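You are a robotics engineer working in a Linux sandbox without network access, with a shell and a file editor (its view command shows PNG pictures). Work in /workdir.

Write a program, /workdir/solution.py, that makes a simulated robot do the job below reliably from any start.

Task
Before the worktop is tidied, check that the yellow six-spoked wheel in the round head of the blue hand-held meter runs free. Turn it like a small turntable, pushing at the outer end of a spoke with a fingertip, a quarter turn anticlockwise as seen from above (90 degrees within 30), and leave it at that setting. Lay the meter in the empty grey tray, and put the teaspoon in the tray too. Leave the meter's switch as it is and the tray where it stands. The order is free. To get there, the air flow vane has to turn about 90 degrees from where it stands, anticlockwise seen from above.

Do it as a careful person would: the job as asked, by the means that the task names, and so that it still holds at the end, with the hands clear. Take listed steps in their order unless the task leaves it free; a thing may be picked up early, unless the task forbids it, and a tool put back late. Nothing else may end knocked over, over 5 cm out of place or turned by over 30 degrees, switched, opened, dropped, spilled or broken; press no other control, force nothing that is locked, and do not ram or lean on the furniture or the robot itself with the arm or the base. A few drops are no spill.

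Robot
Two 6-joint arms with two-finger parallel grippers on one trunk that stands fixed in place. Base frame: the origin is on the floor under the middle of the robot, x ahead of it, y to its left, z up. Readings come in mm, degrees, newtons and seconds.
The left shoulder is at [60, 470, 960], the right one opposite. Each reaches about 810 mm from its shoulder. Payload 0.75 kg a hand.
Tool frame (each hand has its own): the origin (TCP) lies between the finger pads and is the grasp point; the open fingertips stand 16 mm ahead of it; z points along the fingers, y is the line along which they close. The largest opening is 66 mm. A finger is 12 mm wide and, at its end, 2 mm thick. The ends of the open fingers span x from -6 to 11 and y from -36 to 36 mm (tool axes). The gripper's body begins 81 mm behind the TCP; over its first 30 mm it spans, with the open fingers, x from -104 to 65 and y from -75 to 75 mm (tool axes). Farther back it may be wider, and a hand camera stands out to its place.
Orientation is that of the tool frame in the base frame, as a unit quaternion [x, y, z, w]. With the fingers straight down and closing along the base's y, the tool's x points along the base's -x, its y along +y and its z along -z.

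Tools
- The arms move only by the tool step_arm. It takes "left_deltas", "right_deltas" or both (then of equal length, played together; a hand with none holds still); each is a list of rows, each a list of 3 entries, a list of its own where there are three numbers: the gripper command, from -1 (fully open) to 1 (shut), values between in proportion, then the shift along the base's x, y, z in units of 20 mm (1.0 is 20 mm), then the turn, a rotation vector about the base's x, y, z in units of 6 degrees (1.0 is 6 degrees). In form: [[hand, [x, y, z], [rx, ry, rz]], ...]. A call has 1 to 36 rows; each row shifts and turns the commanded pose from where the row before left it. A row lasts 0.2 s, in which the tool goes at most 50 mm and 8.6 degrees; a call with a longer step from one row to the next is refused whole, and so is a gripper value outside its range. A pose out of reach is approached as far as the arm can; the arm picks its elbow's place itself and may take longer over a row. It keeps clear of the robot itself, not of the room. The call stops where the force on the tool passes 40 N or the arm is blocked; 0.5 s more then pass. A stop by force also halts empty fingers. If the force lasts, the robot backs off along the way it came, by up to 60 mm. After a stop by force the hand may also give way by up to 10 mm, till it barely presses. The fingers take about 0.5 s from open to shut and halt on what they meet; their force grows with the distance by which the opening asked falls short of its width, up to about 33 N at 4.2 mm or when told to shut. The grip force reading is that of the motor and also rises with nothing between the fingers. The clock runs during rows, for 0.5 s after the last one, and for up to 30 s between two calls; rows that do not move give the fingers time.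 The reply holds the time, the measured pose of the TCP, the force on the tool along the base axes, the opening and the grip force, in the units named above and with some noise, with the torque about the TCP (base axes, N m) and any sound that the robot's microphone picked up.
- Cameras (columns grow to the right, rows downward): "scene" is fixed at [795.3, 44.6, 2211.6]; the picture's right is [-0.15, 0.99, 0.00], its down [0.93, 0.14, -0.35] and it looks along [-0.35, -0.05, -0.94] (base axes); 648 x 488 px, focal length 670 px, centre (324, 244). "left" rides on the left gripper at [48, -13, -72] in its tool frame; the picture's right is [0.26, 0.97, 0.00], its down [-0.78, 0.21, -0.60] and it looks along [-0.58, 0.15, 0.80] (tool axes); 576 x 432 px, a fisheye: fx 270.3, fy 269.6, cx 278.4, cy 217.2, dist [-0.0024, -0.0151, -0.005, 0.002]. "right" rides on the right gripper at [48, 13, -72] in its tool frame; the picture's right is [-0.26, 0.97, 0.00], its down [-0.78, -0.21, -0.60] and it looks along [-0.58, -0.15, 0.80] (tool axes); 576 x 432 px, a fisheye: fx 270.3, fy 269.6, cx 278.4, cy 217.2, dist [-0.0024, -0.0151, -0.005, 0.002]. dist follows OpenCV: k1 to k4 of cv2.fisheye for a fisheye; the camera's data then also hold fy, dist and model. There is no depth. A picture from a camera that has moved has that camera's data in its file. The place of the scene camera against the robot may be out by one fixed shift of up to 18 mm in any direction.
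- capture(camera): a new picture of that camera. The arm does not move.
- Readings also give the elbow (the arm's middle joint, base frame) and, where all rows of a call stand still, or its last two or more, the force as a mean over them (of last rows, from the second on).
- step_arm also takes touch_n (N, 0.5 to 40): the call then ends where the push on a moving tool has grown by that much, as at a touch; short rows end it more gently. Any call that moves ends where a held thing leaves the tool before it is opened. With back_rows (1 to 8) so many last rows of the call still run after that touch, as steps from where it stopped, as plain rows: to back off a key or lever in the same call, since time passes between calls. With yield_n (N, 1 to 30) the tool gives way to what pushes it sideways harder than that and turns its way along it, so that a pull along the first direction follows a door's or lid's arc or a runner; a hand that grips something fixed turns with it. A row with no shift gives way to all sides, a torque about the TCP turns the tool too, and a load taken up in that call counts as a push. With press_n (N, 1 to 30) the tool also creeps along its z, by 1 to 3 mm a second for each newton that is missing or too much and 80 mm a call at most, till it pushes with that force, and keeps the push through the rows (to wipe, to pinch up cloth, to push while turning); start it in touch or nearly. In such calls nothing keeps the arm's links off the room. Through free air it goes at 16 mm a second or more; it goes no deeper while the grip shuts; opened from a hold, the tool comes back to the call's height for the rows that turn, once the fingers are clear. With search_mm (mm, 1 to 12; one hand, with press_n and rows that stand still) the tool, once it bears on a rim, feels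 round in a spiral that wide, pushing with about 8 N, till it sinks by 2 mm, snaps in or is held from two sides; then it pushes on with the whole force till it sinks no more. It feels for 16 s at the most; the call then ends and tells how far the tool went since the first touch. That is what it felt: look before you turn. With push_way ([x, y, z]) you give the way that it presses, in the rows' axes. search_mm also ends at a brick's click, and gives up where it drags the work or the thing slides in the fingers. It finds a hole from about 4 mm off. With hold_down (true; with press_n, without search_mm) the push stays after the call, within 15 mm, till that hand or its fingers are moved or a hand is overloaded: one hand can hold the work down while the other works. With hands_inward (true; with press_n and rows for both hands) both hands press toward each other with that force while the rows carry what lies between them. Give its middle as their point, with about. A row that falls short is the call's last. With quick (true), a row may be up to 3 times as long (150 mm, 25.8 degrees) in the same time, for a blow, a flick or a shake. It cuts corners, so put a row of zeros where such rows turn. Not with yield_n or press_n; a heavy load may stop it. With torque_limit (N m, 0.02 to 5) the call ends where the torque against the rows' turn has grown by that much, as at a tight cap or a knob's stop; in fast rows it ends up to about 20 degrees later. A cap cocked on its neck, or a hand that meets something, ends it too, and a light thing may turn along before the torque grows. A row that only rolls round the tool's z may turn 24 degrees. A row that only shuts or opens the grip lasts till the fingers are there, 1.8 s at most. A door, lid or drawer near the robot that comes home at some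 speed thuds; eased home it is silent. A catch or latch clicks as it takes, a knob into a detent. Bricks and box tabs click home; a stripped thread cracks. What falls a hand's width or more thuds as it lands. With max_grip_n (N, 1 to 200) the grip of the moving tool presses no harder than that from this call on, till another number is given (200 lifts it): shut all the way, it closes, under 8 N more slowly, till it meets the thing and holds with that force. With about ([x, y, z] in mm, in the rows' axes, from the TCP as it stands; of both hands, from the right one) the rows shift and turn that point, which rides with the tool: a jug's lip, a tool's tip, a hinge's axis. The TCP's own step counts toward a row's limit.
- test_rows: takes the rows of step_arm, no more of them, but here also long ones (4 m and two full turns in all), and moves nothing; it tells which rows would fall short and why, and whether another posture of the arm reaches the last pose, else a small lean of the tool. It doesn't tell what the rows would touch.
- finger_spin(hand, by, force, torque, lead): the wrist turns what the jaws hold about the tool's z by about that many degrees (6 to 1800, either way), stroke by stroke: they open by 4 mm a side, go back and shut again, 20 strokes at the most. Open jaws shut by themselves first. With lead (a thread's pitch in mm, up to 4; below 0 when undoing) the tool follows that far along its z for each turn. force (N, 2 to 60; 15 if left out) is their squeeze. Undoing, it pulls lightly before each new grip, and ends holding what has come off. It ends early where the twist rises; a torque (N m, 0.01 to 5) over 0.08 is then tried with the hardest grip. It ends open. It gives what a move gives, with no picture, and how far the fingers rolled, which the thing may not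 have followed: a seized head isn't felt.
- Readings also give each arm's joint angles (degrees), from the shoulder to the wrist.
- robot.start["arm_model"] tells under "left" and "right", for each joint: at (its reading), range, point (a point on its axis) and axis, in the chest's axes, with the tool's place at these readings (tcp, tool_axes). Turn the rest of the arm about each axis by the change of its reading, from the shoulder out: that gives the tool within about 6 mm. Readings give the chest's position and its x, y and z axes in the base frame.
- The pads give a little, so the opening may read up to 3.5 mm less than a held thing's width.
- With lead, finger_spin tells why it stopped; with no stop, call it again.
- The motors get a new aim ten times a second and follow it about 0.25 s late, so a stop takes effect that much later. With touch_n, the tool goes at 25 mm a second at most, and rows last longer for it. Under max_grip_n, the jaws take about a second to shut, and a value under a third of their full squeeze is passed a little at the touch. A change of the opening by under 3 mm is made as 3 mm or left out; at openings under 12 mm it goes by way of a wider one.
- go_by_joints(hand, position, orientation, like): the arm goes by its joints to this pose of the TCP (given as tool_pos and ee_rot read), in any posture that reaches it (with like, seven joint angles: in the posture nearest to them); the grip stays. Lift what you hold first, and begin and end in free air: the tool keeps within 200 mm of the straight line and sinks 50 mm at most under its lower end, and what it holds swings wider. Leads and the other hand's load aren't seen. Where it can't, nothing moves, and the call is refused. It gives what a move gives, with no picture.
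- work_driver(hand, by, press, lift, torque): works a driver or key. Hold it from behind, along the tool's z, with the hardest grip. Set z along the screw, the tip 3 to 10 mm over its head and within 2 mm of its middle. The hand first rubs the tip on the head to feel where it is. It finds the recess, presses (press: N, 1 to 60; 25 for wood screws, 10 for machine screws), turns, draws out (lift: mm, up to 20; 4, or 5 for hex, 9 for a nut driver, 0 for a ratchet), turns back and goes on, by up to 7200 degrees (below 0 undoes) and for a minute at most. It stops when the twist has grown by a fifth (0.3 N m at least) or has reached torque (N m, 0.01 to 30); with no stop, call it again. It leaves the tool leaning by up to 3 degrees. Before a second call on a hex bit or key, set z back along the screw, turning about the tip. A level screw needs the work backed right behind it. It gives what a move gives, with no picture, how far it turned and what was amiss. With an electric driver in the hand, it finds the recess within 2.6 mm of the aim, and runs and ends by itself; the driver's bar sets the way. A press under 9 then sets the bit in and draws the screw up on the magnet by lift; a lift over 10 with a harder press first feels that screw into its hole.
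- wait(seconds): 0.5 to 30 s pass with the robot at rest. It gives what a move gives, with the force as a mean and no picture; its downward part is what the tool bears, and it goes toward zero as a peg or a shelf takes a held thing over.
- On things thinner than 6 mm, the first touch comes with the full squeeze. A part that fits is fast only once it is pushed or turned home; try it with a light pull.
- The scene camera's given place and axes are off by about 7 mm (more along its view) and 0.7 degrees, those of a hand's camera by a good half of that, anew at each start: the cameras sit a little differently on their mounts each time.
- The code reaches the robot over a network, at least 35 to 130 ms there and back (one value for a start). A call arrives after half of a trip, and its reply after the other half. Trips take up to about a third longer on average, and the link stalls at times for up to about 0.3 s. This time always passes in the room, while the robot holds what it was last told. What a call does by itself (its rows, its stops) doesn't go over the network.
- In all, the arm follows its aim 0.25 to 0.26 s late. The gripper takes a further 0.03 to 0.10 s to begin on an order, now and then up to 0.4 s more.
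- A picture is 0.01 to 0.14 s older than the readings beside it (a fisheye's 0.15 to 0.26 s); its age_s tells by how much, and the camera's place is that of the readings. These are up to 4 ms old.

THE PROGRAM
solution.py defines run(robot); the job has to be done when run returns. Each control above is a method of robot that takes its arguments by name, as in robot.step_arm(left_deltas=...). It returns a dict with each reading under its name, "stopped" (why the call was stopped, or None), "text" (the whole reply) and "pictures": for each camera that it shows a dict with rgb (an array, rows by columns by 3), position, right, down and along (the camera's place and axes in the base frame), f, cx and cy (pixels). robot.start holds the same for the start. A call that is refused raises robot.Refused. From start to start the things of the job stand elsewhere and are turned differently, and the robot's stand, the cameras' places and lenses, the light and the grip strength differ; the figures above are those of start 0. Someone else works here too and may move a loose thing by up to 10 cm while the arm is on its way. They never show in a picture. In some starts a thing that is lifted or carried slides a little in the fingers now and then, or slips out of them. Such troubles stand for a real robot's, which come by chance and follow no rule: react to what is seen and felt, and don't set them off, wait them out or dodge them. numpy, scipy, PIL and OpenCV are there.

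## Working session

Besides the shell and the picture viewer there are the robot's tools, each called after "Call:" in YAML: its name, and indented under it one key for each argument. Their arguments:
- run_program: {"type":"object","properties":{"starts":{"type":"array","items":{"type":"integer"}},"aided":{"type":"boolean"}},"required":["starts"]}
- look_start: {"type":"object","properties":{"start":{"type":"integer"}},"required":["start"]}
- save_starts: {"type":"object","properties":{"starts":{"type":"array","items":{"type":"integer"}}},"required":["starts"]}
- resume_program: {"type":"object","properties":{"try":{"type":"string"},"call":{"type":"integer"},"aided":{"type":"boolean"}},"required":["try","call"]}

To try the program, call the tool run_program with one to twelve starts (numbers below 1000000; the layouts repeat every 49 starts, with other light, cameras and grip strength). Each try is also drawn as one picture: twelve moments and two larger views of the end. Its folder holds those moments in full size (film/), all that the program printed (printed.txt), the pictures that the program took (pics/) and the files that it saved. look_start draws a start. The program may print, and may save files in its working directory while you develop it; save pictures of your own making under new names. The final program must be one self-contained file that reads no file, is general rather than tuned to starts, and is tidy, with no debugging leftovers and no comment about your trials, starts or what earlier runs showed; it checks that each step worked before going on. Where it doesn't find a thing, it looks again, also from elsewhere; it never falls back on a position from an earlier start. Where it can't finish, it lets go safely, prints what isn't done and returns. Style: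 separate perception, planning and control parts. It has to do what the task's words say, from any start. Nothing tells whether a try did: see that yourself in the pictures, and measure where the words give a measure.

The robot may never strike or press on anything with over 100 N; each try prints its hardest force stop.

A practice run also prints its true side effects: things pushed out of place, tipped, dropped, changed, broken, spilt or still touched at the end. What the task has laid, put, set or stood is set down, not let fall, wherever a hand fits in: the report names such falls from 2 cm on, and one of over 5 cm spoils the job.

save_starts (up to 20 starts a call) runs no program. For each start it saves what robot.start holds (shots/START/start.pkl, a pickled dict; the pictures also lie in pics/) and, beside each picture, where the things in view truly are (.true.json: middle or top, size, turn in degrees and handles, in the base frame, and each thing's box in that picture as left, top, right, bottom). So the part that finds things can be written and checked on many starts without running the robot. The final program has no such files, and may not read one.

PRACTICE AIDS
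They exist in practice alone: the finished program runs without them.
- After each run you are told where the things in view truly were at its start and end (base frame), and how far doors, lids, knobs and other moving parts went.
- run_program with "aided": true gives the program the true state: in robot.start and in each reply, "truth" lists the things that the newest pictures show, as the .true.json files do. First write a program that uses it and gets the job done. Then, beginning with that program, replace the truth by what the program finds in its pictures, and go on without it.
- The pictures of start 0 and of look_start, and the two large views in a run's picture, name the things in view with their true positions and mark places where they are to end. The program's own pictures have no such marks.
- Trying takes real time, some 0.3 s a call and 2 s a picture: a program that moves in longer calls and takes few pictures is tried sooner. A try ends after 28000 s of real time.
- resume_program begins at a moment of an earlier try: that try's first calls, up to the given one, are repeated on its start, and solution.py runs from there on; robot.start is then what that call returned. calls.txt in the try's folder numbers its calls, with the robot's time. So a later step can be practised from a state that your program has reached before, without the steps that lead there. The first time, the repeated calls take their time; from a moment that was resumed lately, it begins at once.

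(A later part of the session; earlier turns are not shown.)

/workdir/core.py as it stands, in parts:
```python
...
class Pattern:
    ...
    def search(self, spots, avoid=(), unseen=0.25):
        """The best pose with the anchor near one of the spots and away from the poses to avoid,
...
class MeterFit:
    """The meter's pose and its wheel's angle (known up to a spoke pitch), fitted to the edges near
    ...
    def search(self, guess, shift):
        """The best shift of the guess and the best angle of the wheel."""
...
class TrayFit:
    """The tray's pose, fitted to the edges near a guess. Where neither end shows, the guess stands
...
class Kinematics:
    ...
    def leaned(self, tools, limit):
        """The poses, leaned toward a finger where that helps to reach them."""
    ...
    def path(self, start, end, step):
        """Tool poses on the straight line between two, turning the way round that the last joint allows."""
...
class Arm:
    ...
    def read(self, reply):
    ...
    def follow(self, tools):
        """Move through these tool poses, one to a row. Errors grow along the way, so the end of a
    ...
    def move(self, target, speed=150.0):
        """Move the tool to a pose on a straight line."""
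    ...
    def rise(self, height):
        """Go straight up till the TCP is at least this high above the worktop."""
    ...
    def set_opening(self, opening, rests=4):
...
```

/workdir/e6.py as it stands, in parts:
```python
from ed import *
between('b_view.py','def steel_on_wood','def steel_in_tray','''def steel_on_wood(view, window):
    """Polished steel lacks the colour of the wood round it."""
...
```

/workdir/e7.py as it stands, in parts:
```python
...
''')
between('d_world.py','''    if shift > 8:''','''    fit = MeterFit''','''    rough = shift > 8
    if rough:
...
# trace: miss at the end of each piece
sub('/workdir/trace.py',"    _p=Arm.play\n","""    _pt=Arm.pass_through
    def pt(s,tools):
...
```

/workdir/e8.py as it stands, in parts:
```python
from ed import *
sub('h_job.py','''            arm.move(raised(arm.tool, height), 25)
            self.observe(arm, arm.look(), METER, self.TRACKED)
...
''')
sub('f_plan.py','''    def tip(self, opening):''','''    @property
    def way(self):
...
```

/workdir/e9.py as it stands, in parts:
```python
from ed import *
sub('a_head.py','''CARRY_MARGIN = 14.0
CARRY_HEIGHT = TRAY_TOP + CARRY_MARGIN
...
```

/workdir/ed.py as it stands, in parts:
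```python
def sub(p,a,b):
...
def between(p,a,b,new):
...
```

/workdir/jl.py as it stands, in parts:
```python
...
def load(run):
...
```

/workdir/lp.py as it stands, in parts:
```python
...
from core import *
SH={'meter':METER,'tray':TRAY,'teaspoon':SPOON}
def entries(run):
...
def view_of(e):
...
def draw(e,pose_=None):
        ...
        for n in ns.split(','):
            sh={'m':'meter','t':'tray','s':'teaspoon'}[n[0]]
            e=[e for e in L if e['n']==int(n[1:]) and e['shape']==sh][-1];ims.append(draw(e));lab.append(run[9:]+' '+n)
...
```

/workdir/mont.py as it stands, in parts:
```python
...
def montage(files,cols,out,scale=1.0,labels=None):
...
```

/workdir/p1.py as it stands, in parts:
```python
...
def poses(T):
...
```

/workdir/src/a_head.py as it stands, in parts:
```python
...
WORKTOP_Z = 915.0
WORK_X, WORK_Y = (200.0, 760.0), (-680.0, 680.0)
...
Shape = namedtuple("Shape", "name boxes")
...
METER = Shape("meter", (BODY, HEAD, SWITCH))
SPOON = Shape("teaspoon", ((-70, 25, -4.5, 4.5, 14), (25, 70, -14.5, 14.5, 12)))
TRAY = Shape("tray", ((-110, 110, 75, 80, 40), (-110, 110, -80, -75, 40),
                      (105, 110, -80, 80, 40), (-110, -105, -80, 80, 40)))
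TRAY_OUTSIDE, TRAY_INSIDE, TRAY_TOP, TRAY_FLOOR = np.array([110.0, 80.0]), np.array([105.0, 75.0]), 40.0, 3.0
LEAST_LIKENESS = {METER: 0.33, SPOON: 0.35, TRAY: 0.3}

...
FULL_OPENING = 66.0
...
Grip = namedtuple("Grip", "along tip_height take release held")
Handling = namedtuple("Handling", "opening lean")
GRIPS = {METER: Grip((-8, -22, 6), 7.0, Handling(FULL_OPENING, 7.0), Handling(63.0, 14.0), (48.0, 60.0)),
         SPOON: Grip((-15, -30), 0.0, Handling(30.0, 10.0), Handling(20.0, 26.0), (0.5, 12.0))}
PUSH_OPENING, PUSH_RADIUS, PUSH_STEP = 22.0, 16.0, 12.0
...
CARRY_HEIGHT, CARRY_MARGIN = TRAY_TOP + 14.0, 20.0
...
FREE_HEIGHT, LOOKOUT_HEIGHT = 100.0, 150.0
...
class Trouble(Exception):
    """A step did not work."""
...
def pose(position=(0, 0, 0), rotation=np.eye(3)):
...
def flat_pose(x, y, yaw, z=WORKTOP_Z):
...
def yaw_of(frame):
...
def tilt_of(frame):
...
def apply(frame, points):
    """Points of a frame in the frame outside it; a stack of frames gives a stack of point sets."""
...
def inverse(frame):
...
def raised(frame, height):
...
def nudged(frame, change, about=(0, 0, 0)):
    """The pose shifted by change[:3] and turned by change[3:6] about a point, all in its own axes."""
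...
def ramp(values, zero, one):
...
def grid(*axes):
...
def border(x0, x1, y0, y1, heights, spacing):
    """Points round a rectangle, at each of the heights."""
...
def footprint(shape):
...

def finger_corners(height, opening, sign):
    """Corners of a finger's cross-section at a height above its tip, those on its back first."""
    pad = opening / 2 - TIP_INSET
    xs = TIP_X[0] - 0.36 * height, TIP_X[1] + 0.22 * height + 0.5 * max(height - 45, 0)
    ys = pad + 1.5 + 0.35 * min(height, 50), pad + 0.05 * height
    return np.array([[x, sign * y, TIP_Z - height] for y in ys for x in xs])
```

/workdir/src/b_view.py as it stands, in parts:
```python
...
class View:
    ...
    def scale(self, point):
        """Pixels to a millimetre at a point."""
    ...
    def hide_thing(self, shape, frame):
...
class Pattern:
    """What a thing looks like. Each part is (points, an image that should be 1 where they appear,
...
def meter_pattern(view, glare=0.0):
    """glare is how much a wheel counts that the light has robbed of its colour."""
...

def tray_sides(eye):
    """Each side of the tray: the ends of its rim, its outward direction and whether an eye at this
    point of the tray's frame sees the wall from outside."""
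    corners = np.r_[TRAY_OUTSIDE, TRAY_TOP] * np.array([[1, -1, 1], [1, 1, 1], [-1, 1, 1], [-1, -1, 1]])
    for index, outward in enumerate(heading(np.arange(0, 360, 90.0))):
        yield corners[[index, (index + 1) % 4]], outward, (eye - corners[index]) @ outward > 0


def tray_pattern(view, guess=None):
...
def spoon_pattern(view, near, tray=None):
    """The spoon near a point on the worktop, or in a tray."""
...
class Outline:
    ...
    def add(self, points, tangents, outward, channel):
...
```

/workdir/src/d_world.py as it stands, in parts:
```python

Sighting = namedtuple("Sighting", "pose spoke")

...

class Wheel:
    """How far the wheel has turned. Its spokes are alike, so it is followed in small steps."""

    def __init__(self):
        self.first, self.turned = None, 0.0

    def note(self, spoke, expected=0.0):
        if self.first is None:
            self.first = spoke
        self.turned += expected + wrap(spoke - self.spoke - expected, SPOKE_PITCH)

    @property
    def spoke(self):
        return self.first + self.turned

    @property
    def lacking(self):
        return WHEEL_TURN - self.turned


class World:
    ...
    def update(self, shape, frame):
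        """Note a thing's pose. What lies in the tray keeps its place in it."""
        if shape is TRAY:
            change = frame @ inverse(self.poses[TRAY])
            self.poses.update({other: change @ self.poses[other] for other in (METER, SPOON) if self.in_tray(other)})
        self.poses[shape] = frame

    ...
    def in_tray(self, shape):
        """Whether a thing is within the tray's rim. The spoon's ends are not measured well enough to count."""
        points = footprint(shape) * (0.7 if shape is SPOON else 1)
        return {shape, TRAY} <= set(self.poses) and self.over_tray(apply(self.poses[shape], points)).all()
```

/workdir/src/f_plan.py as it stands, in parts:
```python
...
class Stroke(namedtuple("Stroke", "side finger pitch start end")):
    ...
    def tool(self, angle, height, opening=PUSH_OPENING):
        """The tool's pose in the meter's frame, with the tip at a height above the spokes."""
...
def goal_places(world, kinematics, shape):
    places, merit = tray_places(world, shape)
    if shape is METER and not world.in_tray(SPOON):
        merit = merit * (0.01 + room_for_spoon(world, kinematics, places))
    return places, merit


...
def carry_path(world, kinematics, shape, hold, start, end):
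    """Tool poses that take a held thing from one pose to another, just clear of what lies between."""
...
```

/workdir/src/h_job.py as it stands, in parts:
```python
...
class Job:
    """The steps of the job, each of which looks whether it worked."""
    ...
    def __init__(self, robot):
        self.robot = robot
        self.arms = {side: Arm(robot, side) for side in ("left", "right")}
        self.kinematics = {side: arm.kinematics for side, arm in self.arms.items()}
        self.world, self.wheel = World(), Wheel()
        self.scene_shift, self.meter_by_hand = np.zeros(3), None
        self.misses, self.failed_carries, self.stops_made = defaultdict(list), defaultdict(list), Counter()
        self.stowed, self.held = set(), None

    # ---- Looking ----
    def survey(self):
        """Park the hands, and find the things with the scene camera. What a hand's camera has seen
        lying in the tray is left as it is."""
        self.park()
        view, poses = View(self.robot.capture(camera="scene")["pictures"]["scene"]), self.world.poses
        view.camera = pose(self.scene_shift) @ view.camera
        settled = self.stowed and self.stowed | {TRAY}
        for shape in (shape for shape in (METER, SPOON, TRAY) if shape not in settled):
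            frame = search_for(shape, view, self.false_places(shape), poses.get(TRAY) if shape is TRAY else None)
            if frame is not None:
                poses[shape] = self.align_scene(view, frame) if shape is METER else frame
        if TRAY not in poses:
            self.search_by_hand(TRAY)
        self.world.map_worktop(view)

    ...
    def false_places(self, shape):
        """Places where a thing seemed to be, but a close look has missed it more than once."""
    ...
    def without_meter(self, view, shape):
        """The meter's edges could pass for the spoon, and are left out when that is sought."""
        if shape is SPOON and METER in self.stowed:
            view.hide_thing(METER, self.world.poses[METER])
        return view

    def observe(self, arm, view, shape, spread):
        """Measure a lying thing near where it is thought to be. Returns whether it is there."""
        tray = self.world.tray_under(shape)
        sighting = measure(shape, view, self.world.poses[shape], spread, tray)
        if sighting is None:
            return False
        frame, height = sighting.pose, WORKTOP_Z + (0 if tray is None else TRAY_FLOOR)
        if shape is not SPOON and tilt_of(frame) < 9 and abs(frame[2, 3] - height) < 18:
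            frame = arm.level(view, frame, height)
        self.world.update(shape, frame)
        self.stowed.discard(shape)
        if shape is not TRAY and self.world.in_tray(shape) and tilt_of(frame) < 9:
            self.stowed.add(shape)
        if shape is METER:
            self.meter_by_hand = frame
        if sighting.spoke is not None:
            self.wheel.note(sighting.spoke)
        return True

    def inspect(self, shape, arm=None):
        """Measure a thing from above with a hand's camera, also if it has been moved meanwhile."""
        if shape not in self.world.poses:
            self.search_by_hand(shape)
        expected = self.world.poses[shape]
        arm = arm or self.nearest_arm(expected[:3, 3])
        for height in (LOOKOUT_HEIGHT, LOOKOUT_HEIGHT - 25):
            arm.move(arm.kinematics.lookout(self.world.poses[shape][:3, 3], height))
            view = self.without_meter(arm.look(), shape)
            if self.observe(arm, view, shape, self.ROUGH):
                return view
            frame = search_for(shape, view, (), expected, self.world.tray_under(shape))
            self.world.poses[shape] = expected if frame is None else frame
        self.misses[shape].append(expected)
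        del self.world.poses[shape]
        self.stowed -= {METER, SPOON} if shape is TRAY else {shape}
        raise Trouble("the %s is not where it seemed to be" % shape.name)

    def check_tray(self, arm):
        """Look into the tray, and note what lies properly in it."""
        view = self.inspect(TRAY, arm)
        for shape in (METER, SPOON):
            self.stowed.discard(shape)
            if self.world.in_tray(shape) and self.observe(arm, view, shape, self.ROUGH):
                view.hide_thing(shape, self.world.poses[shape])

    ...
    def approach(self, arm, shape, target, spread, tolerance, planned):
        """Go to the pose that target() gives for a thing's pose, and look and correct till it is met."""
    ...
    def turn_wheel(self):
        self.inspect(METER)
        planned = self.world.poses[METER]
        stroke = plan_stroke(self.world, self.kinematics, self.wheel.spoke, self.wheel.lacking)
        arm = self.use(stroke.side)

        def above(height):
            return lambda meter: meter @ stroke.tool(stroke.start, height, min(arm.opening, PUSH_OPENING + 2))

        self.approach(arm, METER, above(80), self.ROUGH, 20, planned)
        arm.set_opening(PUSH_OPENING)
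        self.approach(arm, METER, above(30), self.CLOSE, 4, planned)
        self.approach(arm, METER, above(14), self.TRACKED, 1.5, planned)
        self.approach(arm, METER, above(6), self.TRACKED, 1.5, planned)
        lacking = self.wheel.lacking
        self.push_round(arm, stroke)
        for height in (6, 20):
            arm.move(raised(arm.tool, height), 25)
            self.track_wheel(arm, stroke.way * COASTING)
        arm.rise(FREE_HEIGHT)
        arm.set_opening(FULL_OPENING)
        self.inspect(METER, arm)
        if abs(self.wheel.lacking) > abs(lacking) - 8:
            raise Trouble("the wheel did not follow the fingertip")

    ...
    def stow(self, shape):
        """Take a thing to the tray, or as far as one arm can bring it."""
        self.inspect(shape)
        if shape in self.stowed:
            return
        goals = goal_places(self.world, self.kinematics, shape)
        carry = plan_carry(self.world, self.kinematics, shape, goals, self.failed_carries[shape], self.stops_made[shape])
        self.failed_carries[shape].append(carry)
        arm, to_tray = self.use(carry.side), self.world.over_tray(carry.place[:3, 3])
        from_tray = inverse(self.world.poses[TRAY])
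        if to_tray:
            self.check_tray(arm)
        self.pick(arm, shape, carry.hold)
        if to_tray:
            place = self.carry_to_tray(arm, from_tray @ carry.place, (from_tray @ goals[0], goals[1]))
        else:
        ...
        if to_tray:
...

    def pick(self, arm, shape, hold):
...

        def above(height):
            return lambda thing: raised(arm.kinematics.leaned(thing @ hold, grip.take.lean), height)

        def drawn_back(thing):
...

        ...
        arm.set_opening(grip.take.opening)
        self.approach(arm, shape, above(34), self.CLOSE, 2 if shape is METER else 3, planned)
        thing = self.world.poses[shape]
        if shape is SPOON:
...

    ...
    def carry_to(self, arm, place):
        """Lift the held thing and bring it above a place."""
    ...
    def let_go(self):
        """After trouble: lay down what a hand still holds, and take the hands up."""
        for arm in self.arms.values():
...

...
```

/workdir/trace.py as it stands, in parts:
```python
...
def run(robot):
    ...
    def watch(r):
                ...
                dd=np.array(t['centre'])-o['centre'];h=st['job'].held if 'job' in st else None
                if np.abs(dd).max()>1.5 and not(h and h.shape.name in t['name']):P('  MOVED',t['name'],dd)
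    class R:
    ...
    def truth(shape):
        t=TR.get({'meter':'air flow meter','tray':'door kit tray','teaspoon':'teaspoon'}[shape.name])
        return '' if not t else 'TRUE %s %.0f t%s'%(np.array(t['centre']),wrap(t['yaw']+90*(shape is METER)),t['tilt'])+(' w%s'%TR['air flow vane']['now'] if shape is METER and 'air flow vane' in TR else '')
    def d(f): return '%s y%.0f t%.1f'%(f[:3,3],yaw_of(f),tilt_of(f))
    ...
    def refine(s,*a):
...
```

```bash
cd /workdir && for s in 3 20 33; do echo == $s; grep -h "MOVED\|TROUBLE inj\|plan_carry" runs/024_start$s/trace.txt | sed 's/np.float64//g; s/  */ /g' | cut -c1-120 | head -20; grep -h "search meter\|measure meter" runs/024_start$s/trace.txt | awk '$1>120' | head -5 | sed 's/  */ /g' | cut -c1-140; done; python - <<'E'
import glob,cv2,json,numpy as np,sys
sys.path.insert(0,'/workdir')
from mont import montage
ims=[];lab=[]
for s in (3,20,33):
    import re
    n=int(re.search(r'#(\d+) survey',open(f'runs/024_start{s}/trace.txt').read().split('set_down')[-1] if 0 else open(f'runs/024_start{s}/trace.txt').read().split('carry_to left')[-1] if 0 else open(f'runs/024_start{s}/trace.txt').read().split('measure tray 6')[1] if 0 else open(f'runs/024_start{s}/trace.txt').read().split('measure tray 6',1)[1])[1])
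    fs=[f for f in sorted(glob.glob(f'runs/024_start{s}/pics/*.png')) if int(f.split('/')[-1].split('_')[0])>n]
    sc=[f for f in fs if 'scene' in f][0];h=[f for f in fs if 'scene' not in f and int(f.split('/')[-1].split('_')[0])>int(sc.split('/')[-1].split('_')[0])][:2]
    for f in [sc]+h:ims.append(cv2.resize(cv2.imread(f),(576,432)));lab.append(f[9:].replace('/pics/',' '))
montage(ims,3,'view/m.png',0.85,lab)
E
```

```text
== 3
 70.1 #50 plan_carry left 0.67 hold [-9.7 -0. 25. ] y180 p20 place [351. -38.5 918. ] y-121 t0.0 rel [ 0. 18. 3.] y180 t
117.3 #83 TROUBLE injected
443.5 #241 plan_carry right 1.00 hold [-19. -0. 16.] y0 p-0 place [334.6 -30. 918. ] y-120 t0.0 rel [ 0. 36. 3.] y180 t0
465.8 #257 MOVED teaspoon [ 3. -6. 0.]
472.4 #262 MOVED air flow meter [-43. 54. 0.]
472.4 #262 MOVED door kit tray [-11. 10. 0.]
473.7 #264 MOVED air flow meter [-11. 8. 0.]
473.7 #264 MOVED door kit tray [-12. 7. 0.]
475.0 #266 MOVED air flow meter [-11. 8. 0.]
475.0 #266 MOVED door kit tray [-13. 6. 0.]
476.4 #268 MOVED air flow meter [-11. 8. 0.]
476.4 #268 MOVED door kit tray [-13. 6. 0.]
478.5 #270 MOVED air flow meter [-40. 18. 0.]
478.5 #270 MOVED door kit tray [-33. 24. 0.]
483.9 #274 MOVED air flow meter [-69. -20. -43.]
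483.9 #274 MOVED door kit tray [-44. -2. -10.]
485.6 #275 MOVED air flow meter [-22. 12. -22.]
485.6 #275 MOVED door kit tray [-21. 29. -14.]
485.6 #275 TROUBLE injected
490.2 #276 MOVED air flow meter [-15. 9. -16.]
123.7 #85 search meter 0.39 [361.6 -47.8 915. ] y-97 t0.0 TRUE [362. -61. 949.] 86 t128 w92.0
131.6 #88 measure meter 30 0.62 [ 0 28 16 14] 0.29 NONE TRUE [362. -61. 949.] 86 t128 w92.0
131.6 #88 search meter 0.54 [362.6 -44.1 915. ] y-97 t0.0 TRUE [362. -61. 949.] 86 t128 w92.0
133.7 #90 measure meter 30 0.58 [ 7 16 20 11] 0.29 NONE TRUE [362. -61. 949.] 86 t128 w92.0
133.7 #90 search meter 0.54 [362.5 -50.8 915. ] y-97 t0.0 TRUE [362. -61. 949.] 86 t128 w92.0
== 20
 61.3 #48 plan_carry left 0.81 hold [-12. -0. 23.] y0 p-0 place [388.5 49.5 918. ] y28 t0.0 rel [ 0. 24. 3.] y0 t0.0
105.0 #78 TROUBLE injected
626.9 #340 plan_carry right 0.95 hold [-16.7 -0. 18. ] y180 p20 place [417.7 -2.4 918. ] y29 t0.0 rel [ 0. -36. 3.] y-0 
650.1 #357 MOVED teaspoon [-3. 4. 0.]
666.0 #370 TROUBLE injected
128.5 #87 search meter 0.12 NONE TRUE [373. 62. 947.] 115 t90 w90.7
137.9 #91 search meter 0.05 NONE TRUE [373. 62. 947.] 115 t90 w90.7
140.5 #93 search meter 0.22 NONE TRUE [373. 62. 947.] 115 t90 w90.7
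148.5 #97 search meter 0.03 NONE TRUE [373. 62. 947.] 115 t90 w90.7
154.9 #100 search meter 0.15 NONE TRUE [373. 62. 947.] 115 t90 w90.7
== 33
 73.1 #54 plan_carry left 0.68 hold [-8.6 -0. 24.5] y0 p12 place [432.5 75.8 918. ] y-180 t0.0 rel [-0. 24. 3.] y180 t0.
115.3 #82 TROUBLE injected
586.1 #316 plan_carry right 0.81 hold [-25.8 -0. 14.6] y0 p-27 place [432.6 15.7 918. ] y1 t0.0 rel [ 0. -36. 3.] y0 t0.
631.8 #351 MOVED air flow meter [-2. -6. 0.]
631.8 #351 MOVED door kit tray [-3. -6. 0.]
633.6 #352 TROUBLE injected
126.1 #87 search meter 0.05 NONE TRUE [439. 96. 947.] 89 t90 w87.1
136.0 #91 search meter 0.23 NONE TRUE [439. 96. 947.] 89 t90 w87.1
145.8 #95 search meter 0.06 NONE TRUE [439. 96. 947.] 89 t90 w87.1
148.6 #97 search meter 0.19 NONE TRUE [439. 96. 947.] 89 t90 w87.1
156.8 #101 search meter 0.03 NONE TRUE [439. 96. 947.] 89 t90 w87.1
```

View /workdir/view/m.png

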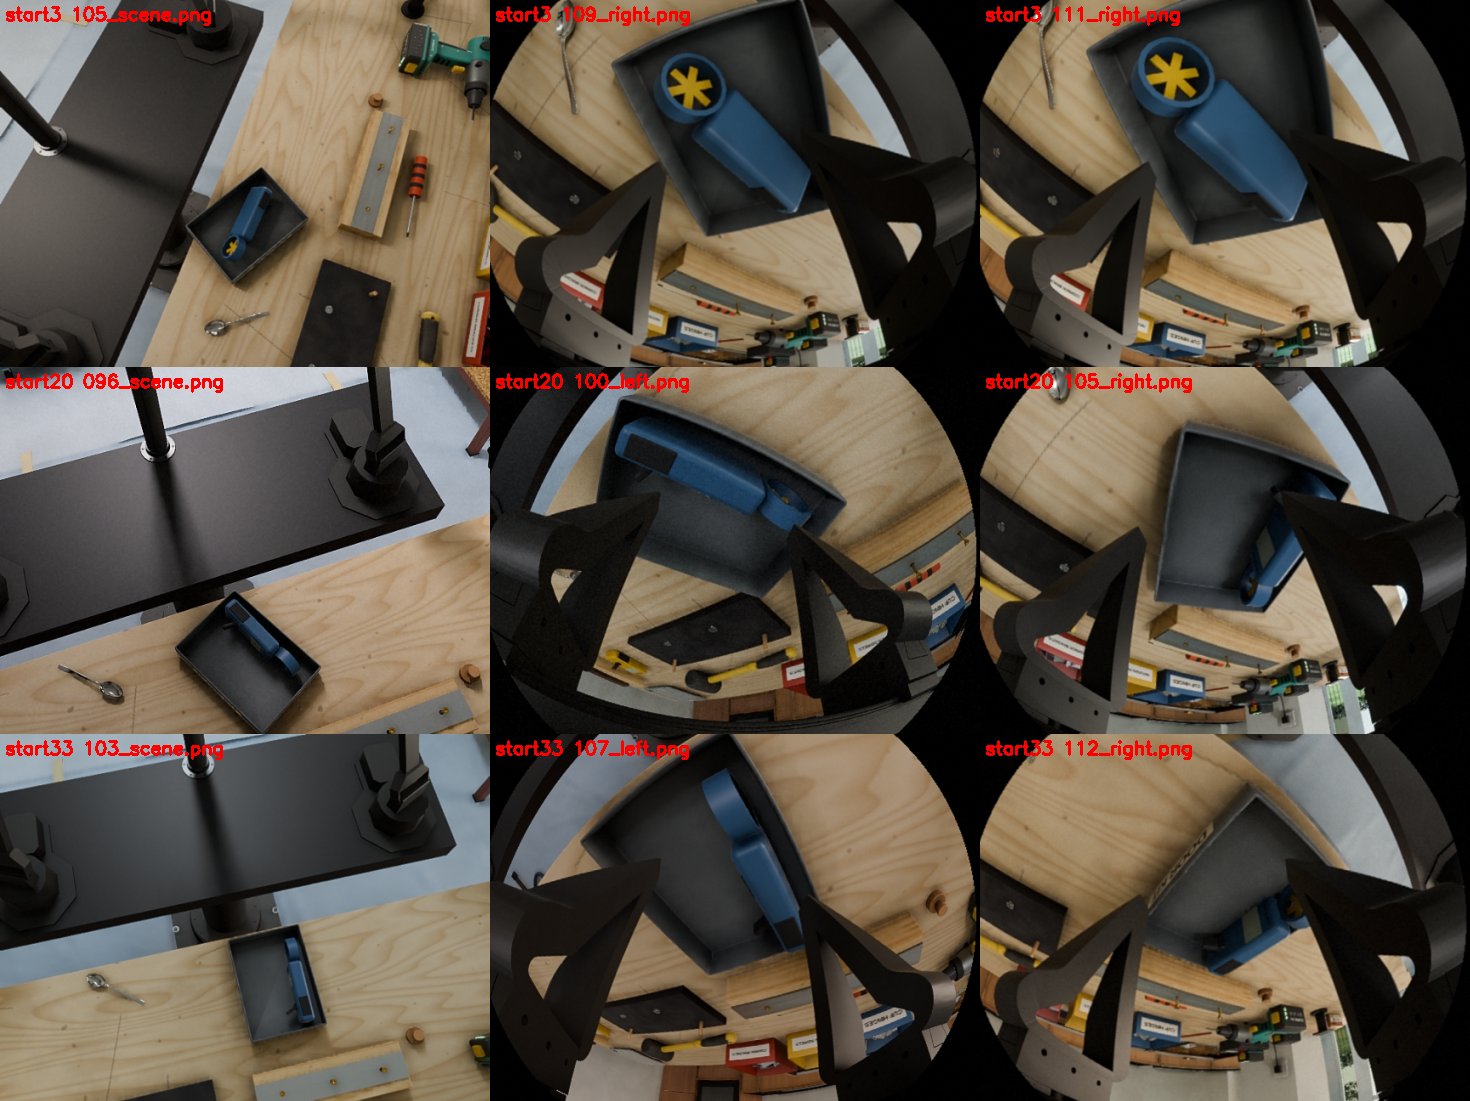

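```bash
cd /workdir && cat > an5.py <<'E'
import pickle,glob,numpy as np,re,os
np.set_printoptions(precision=0,suppress=True,linewidth=200)
tot=0
for r in sorted(glob.glob('runs/0[12][0-9]_start*')):
    if not os.path.exists(r+'/mov.pkl') or not os.path.exists(r+'/trace.txt'):continue
    S,M=pickle.load(open(r+'/mov.pkl','rb'));txt=open(r+'/trace.txt').read();tot+=1
    for i,m in enumerate(M):
        if m['stopped'] and 'left the tool' in m['stopped']:
            p=M[i-1];j=i-1
            while j>0 and M[j-1]['finger_gap']<60 and abs(M[j-1]['finger_gap']-p['finger_gap'])<3:j-=1
            after=txt.split('#%d TROUBLE'%m['n'])[1]
            nm='meter' if p['finger_gap']>40 else 'teaspoon'
            t=re.search(r'search %s .*TRUE (.*)'%nm,after)
            print(r[5:],m['n'],nm,m['stopped'][8:18],'of',len(m['rows']),'grasp at',np.array(M[j]['tool_pos']),'before',np.array(p['tool_pos'])-M[j]['tool_pos'],'after',np.array(m['tool_pos'])-M[j]['tool_pos'],t and t[1])
print(tot)
E
python an5.py; grep -h "#36[5-9] \|#37[0-9] " runs/014_start12/trace.txt | cut -c1-140 | head -8;  grep -h "#23[6-9] \|#24[0-5] " runs/014_start25/trace.txt | cut -c1-140 | head -8
```

```text
018_start14 64 meter in row 7 ( of 7 grasp at [471. 294. 935.] before [0. 0. 0.] after [ 1.  0. 56.] [457. 300. 929.] 156 t0 w92.0
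018_start14 86 meter in row 7 ( of 7 grasp at [463. 298. 937.] before [0. 0. 0.] after [ 1.  1. 55.] [452. 306. 929.] 157 t0 w92.0
022_start0 61 meter in row 7 ( of 7 grasp at [447. 307. 938.] before [0. 0. 0.] after [ 1.  0. 60.] [426. 302. 929.] 171 t0 w88.2
022_start0 131 meter in row 7 ( of 7 grasp at [417. 111. 943.] before [0. 0. 0.] after [-0.  3. 60.] [459. 116. 929.] 69 t0 w88.2
022_start25 220 teaspoon in row 7 ( of 7 grasp at [404. -42. 928.] before [0. 0. 0.] after [ 5. -1. 58.] [417. -72. 922.] -91 t18
023_start26 123 teaspoon in row 7 ( of 7 grasp at [ 439. -212.  930.] before [0. 0. 0.] after [ 0. -2. 54.] [ 423. -215.  922.] -172 t0
023_start32 66 meter in row 7 ( of 7 grasp at [361. 282. 934.] before [ 0.  1. 52.] after [ 21. -99.  51.] [379. 208. 929.] -171 t0 w85.6
40
599.2 #366  measure meter 4 [35 47 25  9] 1.00 [ 390.7 -312.9  914.8] y78 t0.2 spoke 2.6 TRUE [ 392. -314.  929.] 75 t0 w92.5
599.2 #366 check_hold gap 54.4 hold [-15.2  -0.4  23.8] y-0 p-11.5 thing [ 390.7 -312.9  914.8] y78 t0.2 slack 227
599.2 #366 carry_to right 
601.4 #368  measure meter 4 [34 30 15  9] 0.77 [ 393.6 -312.7  969. ] y78 t1.5 spoke 1.0 TRUE [ 394. -313.  983.] 74 t0 w92.5
601.4 #368 check_hold gap 54.4 hold [-15.3  -0.2  23.9] y-1 p-11.3 thing [ 393.6 -312.7  969. ] y78 t1.5 slack 198
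604.5 #369   STOP stopped in row 9 (right hand): the held thing left the tool; the commanded pose is now the measured one F [11.2  6.9  6.9]
604.5 #369 TROUBLE stopped in row 9 (right hand): the held thing left the tool; the commanded pose is now the measured one
605.9 #370 survey
336.3 #236  measure meter 4 [32  3 27 26] 0.92 [521.7 328.3 914.7] y-13 t0.2 TRUE [519. 329. 929.] -12 t0 w93.0
336.3 #236 check_hold gap 54.5 hold [-24.6  -0.2  25.1] y-180 p20.1 thing [521.7 328.3 914.7] y-13 t0.2 slack 180
336.3 #236 carry_to left 
338.6 #238  measure meter 4 [34  3 24 26] 0.91 [521.6 328.7 962. ] y-13 t0.6 TRUE [519. 329. 976.] -13 t1 w93.0
338.6 #238 check_hold gap 54.5 hold [-24.2  -0.2  24.9] y-180 p20.2 thing [521.6 328.7 962. ] y-13 t0.6 slack 157
341.8 #239   STOP stopped in row 10 (left hand): the held thing left the tool; the commanded pose is now the measured one F [ 1.7 -1.7  1.1]
341.8 #239 TROUBLE stopped in row 10 (left hand): the held thing left the tool; the commanded pose is now the measured one
343.2 #240 survey
```

```bash
cd /workdir && grep -h -A6 "#369 TROUBLE" runs/014_start12/trace.txt | cut -c1-140; grep -h "plan_carry" runs/014_start12/trace.txt | tail -3| cut -c1-140;  grep -h -A8 "#239 TROUBLE" runs/014_start25/trace.txt | cut -c1-140; grep -h "plan_carry" runs/014_start25/trace.txt | cut -c1-140; grep -h -B3 -A5 "#66 TROUBLE" runs/023_start32/trace.txt | cut -c1-140; ls runs/014_start25
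```

```text
604.5 #369 TROUBLE stopped in row 9 (right hand): the held thing left the tool; the commanded pose is now the measured one
605.9 #370 survey
609.5 #372  search tray 0.72 [473.9 -45.7 915. ] y-99 t0.0 TRUE [473. -78. 935.] -96 t0
609.5 #372  search meter 0.67 [ 419.8 -225.8  915. ] y89 t0.0 TRUE [ 428. -206.  953.] 85 t16 w92.5
609.5 #372  search teaspoon 0.71 [ 457.2 -403.9  915. ] y33 t0.0 TRUE [ 461. -405.  922.] 34 t0
609.5 #372 stow teaspoon
614.2 #374  measure teaspoon 30 1.0 [ 461.1 -406.5  915. ] y37 t0.0 TRUE [ 461. -405.  922.] 34 t0
504.8 #307 plan_carry right 0.82 hold [-15.2  -0.   22.8] y0 p-12 place [496.2 -79.  918. ] y84 t0.0 rel [ -0. -24.   3.] y-0 t0.0
573.3 #351 plan_carry right 0.83 hold [-15.2  -0.   22.8] y0 p-12 place [491.4 -80.8 918. ] y84 t0.0 rel [  0. -24.   3.] y0 t0.0
614.2 #374 plan_carry right 0.97 hold [-14.4  -0.   17.5] y180 p12 place [438.3 -40.3 918. ] y81 t0.0 rel [ -0. -36.   3.] y180 t0.0
341.8 #239 TROUBLE stopped in row 10 (left hand): the held thing left the tool; the commanded pose is now the measured one
343.2 #240 survey
347.7 #242  search tray 0.96 [510.1  75.8 915. ] y61 t0.0 TRUE [509.  83. 935.] -120 t0
347.7 #242  search meter 0.71 [550.9 233.5 915. ] y-20 t0.0 TRUE [551. 235. 929.] -21 t0 w93.0
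347.7 #242  search teaspoon 0.81 [ 576.7 -239.3  915. ] y-110 t0.0 TRUE [ 577. -228.  922.] -112 t0
347.7 #242 stow meter
353.5 #244  measure meter 30 0.97 [40 58 38 28] 0.96 [554.7 237.8 916.7] y-20 t0.4 spoke 2.9 TRUE [551. 235. 929.] -21 t0 w93.0
353.5 #244 plan_carry left 0.02 hold [ 6.6  0.  24.5] y180 p12 place [430. 275. 915.] y-100 t0.0 rel [135.4 166.6   0. ] y-161 t0.0
353.5 #244 pick left meter 
 94.0 #71 plan_carry left 0.05 hold [-23.7  -0.   25. ] y180 p20 place [528.5  71.7 918. ] y-111 t0.0 rel [  0. -18.   3.] y-172 t0.0
165.3 #120 plan_carry left 0.05 hold [-23.7  -0.   25. ] y180 p20 place [528.3  68.8 918. ] y-112 t0.0 rel [  0. -18.   3.] y-172 t0.0
238.4 #170 plan_carry left 0.06 hold [-23.7  -0.   25. ] y180 p20 place [525.9  70.2 918. ] y-112 t0.0 rel [ -0. -18.   3.] y-172 t0.0
312.4 #220 plan_carry left 0.05 hold [-23.7  -0.   25. ] y180 p20 place [526.6  69.3 918. ] y-112 t0.0 rel [  0. -18.   3.] y-172 t0.0
353.5 #244 plan_carry left 0.02 hold [ 6.6  0.  24.5] y180 p12 place [430. 275. 915.] y-100 t0.0 rel [135.4 166.6   0. ] y-161 t0.0
417.6 #286 plan_carry left 0.07 hold [-32.8  -0.   21.6] y0 p-27 place [532.5  61.  918. ] y-110 t0.0 rel [  0. -24.   3.] y-172 t0.0
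490.3 #333 plan_carry right 0.15 hold [-13.3  -0.   18. ] y0 p20 place [ 405. -400.  915.] y80 t0.0 rel [-470.4 -132.7    0. ] y18 t0.0
506.8 #339 plan_carry right 0.15 hold [-13.3  -0.   18. ] y0 p20 place [ 405. -400.  915.] y80 t0.0 rel [-471.4 -129.2    0. ] y18 t0.0
523.3 #345 plan_carry right 0.16 hold [-13.3  -0.   18. ] y0 p20 place [ 405. -400.  915.] y80 t0.0 rel [469.9 134.5   0. ] y-162 t0.0
539.9 #351 plan_carry right 0.14 hold [-13.3  -0.   18. ] y0 p20 place [ 405. -400.  915.] y80 t0.0 rel [-469.3 -140.6    0. ] y19 t0.0
556.1 #357 plan_carry right 0.16 hold [-13.3  -0.   18. ] y0 p20 place [ 405. -400.  915.] y80 t0.0 rel [471.4 130.1   0. ] y-162 t0.0
 93.5 #65 check_hold gap 54.4 hold [-11.6   0.2  20.9] y0 p0.7 thing [351.1 290.  967.3] y147 t1.3 slack 184
 96.3 #66   MOVED door kit tray [ 1. -2.  0.]
 96.3 #66   STOP stopped in row 7 (left hand): the held thing left the tool; the commanded pose is now the measured one F [-1.1  2.9 -0.8] g
 96.3 #66 TROUBLE stopped in row 7 (left hand): the held thing left the tool; the commanded pose is now the measured one
 97.8 #67   miss 3 [-0.3 -0.4 -3.6]
 97.8 #67 survey
102.2 #70  search meter 0.97 [375.5 212.2 915. ] y-171 t0.0 TRUE [379. 208. 929.] -171 t0 w85.6
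102.2 #70  search teaspoon 0.81 [ 390.  -214.9  915. ] y-20 t0.0 TRUE [ 384. -223.  922.] -20 t0
102.2 #70  search tray 0.96 [389.1  84.  915. ] y14 t0.0 TRUE [391.  77. 935.] 14 t0
calls.txt
film
film.png
log.pkl
pics
printed.txt
solution.py
trace.txt
```

```bash
cd /workdir && cat > e10.py <<'E'
from ed import *
sub('a_head.py','''SPOON = Shape("teaspoon"''','''TOPPLED = Shape("toppled meter", ((-89, 89, -28, 28, 56),))
SPOON = Shape("teaspoon"''')
sub('a_head.py','METER: 0.33, SPOON','METER: 0.33, TOPPLED: 0.5, SPOON')
sub('a_head.py','''         SPOON: Grip(''','''         TOPPLED: Grip((0,), 20.0, Handling(FULL_OPENING, 7.0), Handling(48.0, 14.0), (20.0, 40.0)),
         SPOON: Grip(''')
sub('a_head.py','''def finger_corners(''','''def propped_up(shape, frame):
    """Poses near a level one for a thing that has an end or a side on something."""
    tilted = nudged(frame, grid([0], [0], [0], (0, 24, -24), (0, 17, -17), [0])[1:])
    return pose(np.outer(WORKTOP_Z - apply(tilted, footprint(shape))[..., 2].min(1), (0, 0, 1))) @ tilted


def finger_corners(''')
sub('b_view.py','''def tray_sides(''','''def toppled_pattern(view):
    """The meter on its side shows as a plain blue bar."""
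    blue = ramp(view.tint, 0.62, 0.9)
    top = grid((-25, -10, 10, 25, -80, -65, -45, 45, 65, 80), (-7, 0, 7), (28, 48))
    return Pattern(view, (0, 0, 0), [(top[:24], blue, 1), (top[24:], blue, 1),
                                     (border(-100, 100, -32, 32, (10, 50), 20), 1 - blue, 1)])


def tray_sides(''')
between('d_world.py','Sighting = namedtuple','class Wheel','''Sighting = namedtuple("Sighting", "pose spoke share")


def pattern_of(shape, view, near, tray=None):
    if shape is SPOON:
        return spoon_pattern(view, near, tray)
    return toppled_pattern(view) if shape is TOPPLED else meter_pattern(view)


def search_for(shape, view, avoid=(), around=None, tray=None):
    """Look for a thing all over the worktop, or round a pose, which may be in a tray.
    Returns its pose, or None."""
    spacing = 10 if shape is TRAY else 5
    spots = grid(np.arange(*WORK_X, spacing), np.arange(*WORK_Y, spacing), [WORKTOP_Z])
    if around is not None:
        spots = spots[np.linalg.norm(spots - around[:3, 3], axis=1) < 170]
    if not len(spots):
        return None
    nearest = spots[view.scale(spots).argmax()]
    pattern = tray_pattern(view, around) if shape is TRAY else pattern_of(shape, view, nearest, tray)
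    frame, likeness = pattern.search(spots, avoid)
    return flat_pose(*frame[:2, 3], yaw_of(frame)) if likeness > LEAST_LIKENESS[shape] else None


def measure(shape, view, guess, spread, tray=None):
    """A thing's pose in a hand camera's picture near a guess and, for the meter, the angle of a
    spoke. spread is how far off the guess may be in shift, tilt and yaw. None if it is not there."""
    shift, tilt, yaw = spread
    if shape in (SPOON, TOPPLED):
        frame, likeness = pattern_of(shape, view, guess[:3, 3], tray).refine(guess, [shift, shift, 0, 0, 0, yaw])
        return Sighting(frame, None, likeness) if likeness > 0.7 * LEAST_LIKENESS[shape] else None
    rough = shift > 8
    if rough:
        pattern = meter_pattern(view, 0.5) if shape is METER else tray_pattern(view, guess)
        guess, _ = pattern.refine(guess, [shift, shift, 12, tilt, tilt, yaw])
        spread = (4, 3, 2)
    if shape is TRAY:
        fit = TrayFit(view, guess)
        return Sighting(fit.pose, None, fit.share) if fit.seen or (fit.sides_seen and not rough) else None
    fit = MeterFit(view, guess, spread)
    if not (fit.wheel_seen or fit.body_seen):
        return None
    return Sighting(fit.pose, fit.wheel if fit.wheel_seen else None, fit.share)


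''')
sub('d_world.py','''            self.poses.update({other: change @ self.poses[other] for other in (METER, SPOON) if self.in_tray(other)})
''','''            self.poses.update({other: change @ self.poses[other] for other in GRIPS if self.in_tray(other)})
''')
sub('d_world.py','''        """Whether a thing is within the tray's rim. The spoon's ends are not measured well enough to count."""
        points = footprint(shape) * (0.7 if shape is SPOON else 1)
''','''        """Whether a thing is within the tray's rim. Only the meter's ends are measured well enough to count."""
        points = footprint(shape) * (1 if shape is METER else 0.7)
''')
sub('f_plan.py','''    if shape is METER and not world.in_tray(SPOON):''','''    if shape is not SPOON and not world.in_tray(SPOON):''')
J='h_job.py'
sub(J,'''        self.stowed, self.held = set(), None
''','''        self.meter, self.stowed, self.held = METER, set(), None
''')
sub(J,'''for shape in (shape for shape in (METER, SPOON, TRAY) if shape not in settled):
            frame = search_for(shape, view, self.false_places(shape), poses.get(TRAY) if shape is TRAY else None)
''','''for shape in (shape for shape in (self.meter, SPOON, TRAY) if shape not in settled):
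            around = poses.get(shape) if shape in (TRAY, TOPPLED) else None
            frame = search_for(shape, view, self.false_places(shape), around)
''')
sub(J,'''        if shape is SPOON and METER in self.stowed:
            view.hide_thing(METER, self.world.poses[METER])
''','''        if shape is SPOON and self.meter in self.stowed:
            view.hide_thing(self.meter, self.world.poses[self.meter])
''')
sub(J,'''        if shape is not SPOON and tilt_of(frame) < 9 and''','''        if shape in (METER, TRAY) and tilt_of(frame) < 9 and''')
sub(J,'''        self.misses[shape].append(expected)
        del self.world.poses[shape]
        self.stowed -= {METER, SPOON} if shape is TRAY else {shape}
        raise Trouble("the %s is not where it seemed to be" % shape.name)
''','''        frame = self.world.poses.pop(shape)
        self.stowed -= set(GRIPS) if shape is TRAY else {shape}
        if shape is self.meter and self.find_fallen_meter(arm, view, flat_pose(*frame[:2, 3], yaw_of(frame))):
            return view
        self.misses[shape].append(expected)
        raise Trouble("the %s is not where it seemed to be" % shape.name)

    def find_fallen_meter(self, arm, view, near):
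        """Look whether the meter leans on something near a pose, or lies on its side there."""
        sightings = [measure(METER, view, guess, self.ROUGH) for guess in propped_up(METER, near)]
        best = max(filter(None, sightings), key=lambda sighting: sighting.share, default=None)
        frame = search_for(TOPPLED, view, (), near) if best is None else best.pose
        self.meter = TOPPLED if best is None and frame is not None else METER
        if frame is not None:
            self.world.poses[self.meter] = frame
        return frame is not None and self.observe(arm, view, self.meter, self.CLOSE)
''')
sub(J,'''        for shape in (METER, SPOON):
            self.stowed.discard(shape)''','''        for shape in (self.meter, SPOON):
            self.stowed.discard(shape)''')
sub(J,'''        self.inspect(shape)
        if shape in self.stowed:
            return
''','''        self.inspect(shape)
        if shape in self.stowed or shape not in self.world.poses:
            return
        if self.meter not in self.world.poses:
            raise Trouble("the meter might be in the way")
''')
sub(J,'''            return lambda thing: raised(arm.kinematics.leaned(thing @ hold, grip.take.lean), height)
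''','''            return lambda thing: pose(height * thing[:3, 2]) @ arm.kinematics.leaned(thing @ hold, grip.take.lean)
''')
sub(J,'''        self.approach(arm, shape, above(34), self.CLOSE, 2 if shape is METER else 3, planned)
''','''        self.approach(arm, shape, above(42 if shape is TOPPLED else 34), self.CLOSE, 2 if shape is METER else 3, planned)
''')
sub(J,'''            arm.rise(FREE_HEIGHT)
        self.held = None
''','''            elif self.held is not None and arm.grip == 1:
                thing = arm.tool @ inverse(self.held.hold)
                self.world.poses[self.held.shape] = flat_pose(*thing[:2, 3], yaw_of(thing))
            arm.rise(FREE_HEIGHT)
        self.held = None
''')
sub(J,'''        """After trouble: lay down what a hand still holds, and take the hands up."""''','''        """After trouble: lay down what a hand still holds, note where it has lost a thing, and take
        the hands up."""''')
sub(J,'''        for shape in (METER, SPOON):
            if shape not in self.stowed:''','''        for shape in (self.meter, SPOON):
            if shape not in self.stowed:''')
sub('/workdir/trace.py',"'meter':'air flow meter',","'meter':'air flow meter','toppled meter':'air flow meter',")
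sub('/workdir/trace.py',"90*(shape is METER))","90*('meter' in shape.name))")
sub('/workdir/trace.py',"h.shape.name in t['name']","h.shape.name.split()[-1] in t['name']")
sub('/workdir/lp.py',"SH={'meter':METER,","SH={'toppled meter':TOPPLED,'meter':METER,")
sub('/workdir/lp.py',"{'m':'meter',","{'o':'toppled meter','m':'meter',")
E
python e10.py && cat > inject.py <<'E'
# development only: lose a thing once on its way over the rim
_ct=Job.carry_to_tray;_done=set()
def _bad(s,arm,place,goals):
    shape,hold,_=s.held
    if shape in _done or shape not in LOSE:return _ct(s,arm,place,goals)
    _done.add(shape);tray=s.world.poses[TRAY]
    d=np.random.default_rng(int(abs(s.robot.start['left_tool_pos'][1])*10)).uniform(*SPAN)
    thing=arm.tool@inverse(hold);s.carry_to(arm,thing);hold=s.held.hold
    start,end=(flat_pose(*f[:2,3],yaw_of(f),WORKTOP_Z+CARRY_HEIGHT) for f in (thing,tray@place))
    path=carry_path(s.world,arm.kinematics,shape,hold,start,end)
    out=(np.abs((inverse(tray)@path@inverse(hold))[:,:2,3])-TRAY_OUTSIDE).max(1)
    k=int(np.abs(out-d).argmin())
    for piece in np.array_split(path[:k+1],1+(k+1)//8):arm.follow(piece)
    arm.set_opening(66 if shape is METER else 20,2);arm.move(raised(arm.tool,30),100);arm.set_opening(0,3)
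    raise Trouble('injected at %.0f'%out[k])
Job.carry_to_tray=_bad
LOSE=(METER,);SPAN=(-35,55)
E
python build.py trace.py inject.py && cat > t4.py <<'E'
from lp import *
np.set_printoptions(precision=1,suppress=True,linewidth=200)
ims=[]
for run,ns in (('024_start3',(88,90)),('024_start20',(87,91)),('024_start33',(87,91))):
    L=pickle.load(open(f'runs/{run}/log.pkl','rb'))
    for n in ns:
        e=[e for e in L if e['n']==n][0];e['picture']['rgb']=cv2.imdecode(e['picture']['rgb'],1);v=view_of(e)
        near={'024_start3':flat_pose(362,-61,0),'024_start20':flat_pose(373,62,0),'024_start33':flat_pose(439,96,0)}[run]
        sp=grid(np.arange(*WORK_X,5),np.arange(*WORK_Y,5),[915]);sp=sp[np.linalg.norm(sp-near[:3,3],axis=1)<170]
        F,l=toppled_pattern(v).search(sp);print(run,n,F[:3,3],yaw_of(F),round(l,2))
        e['shape']='toppled meter';e['guess']=None;ims.append(draw(e,F))
montage(ims,3,'view/m.png',0.7,['']*6)
E
python t4.py
```

```text
024_start3 88 [350.9 -38.7 924. ] 70.7134326816741 0.68
024_start3 90 [352.8 -42.6 913.4] 73.08386191949886 0.61
024_start20 87 [375.   69.1 915.1] 33.166110845055336 0.47
024_start20 91 [368.3  62.7 913.3] 17.123150762546206 0.85
024_start33 87 [432.5  91.2 907.4] 170.40929862635727 0.83
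024_start33 91 [464.1  84.1 910.9] 6.393660938833803 0.42
```

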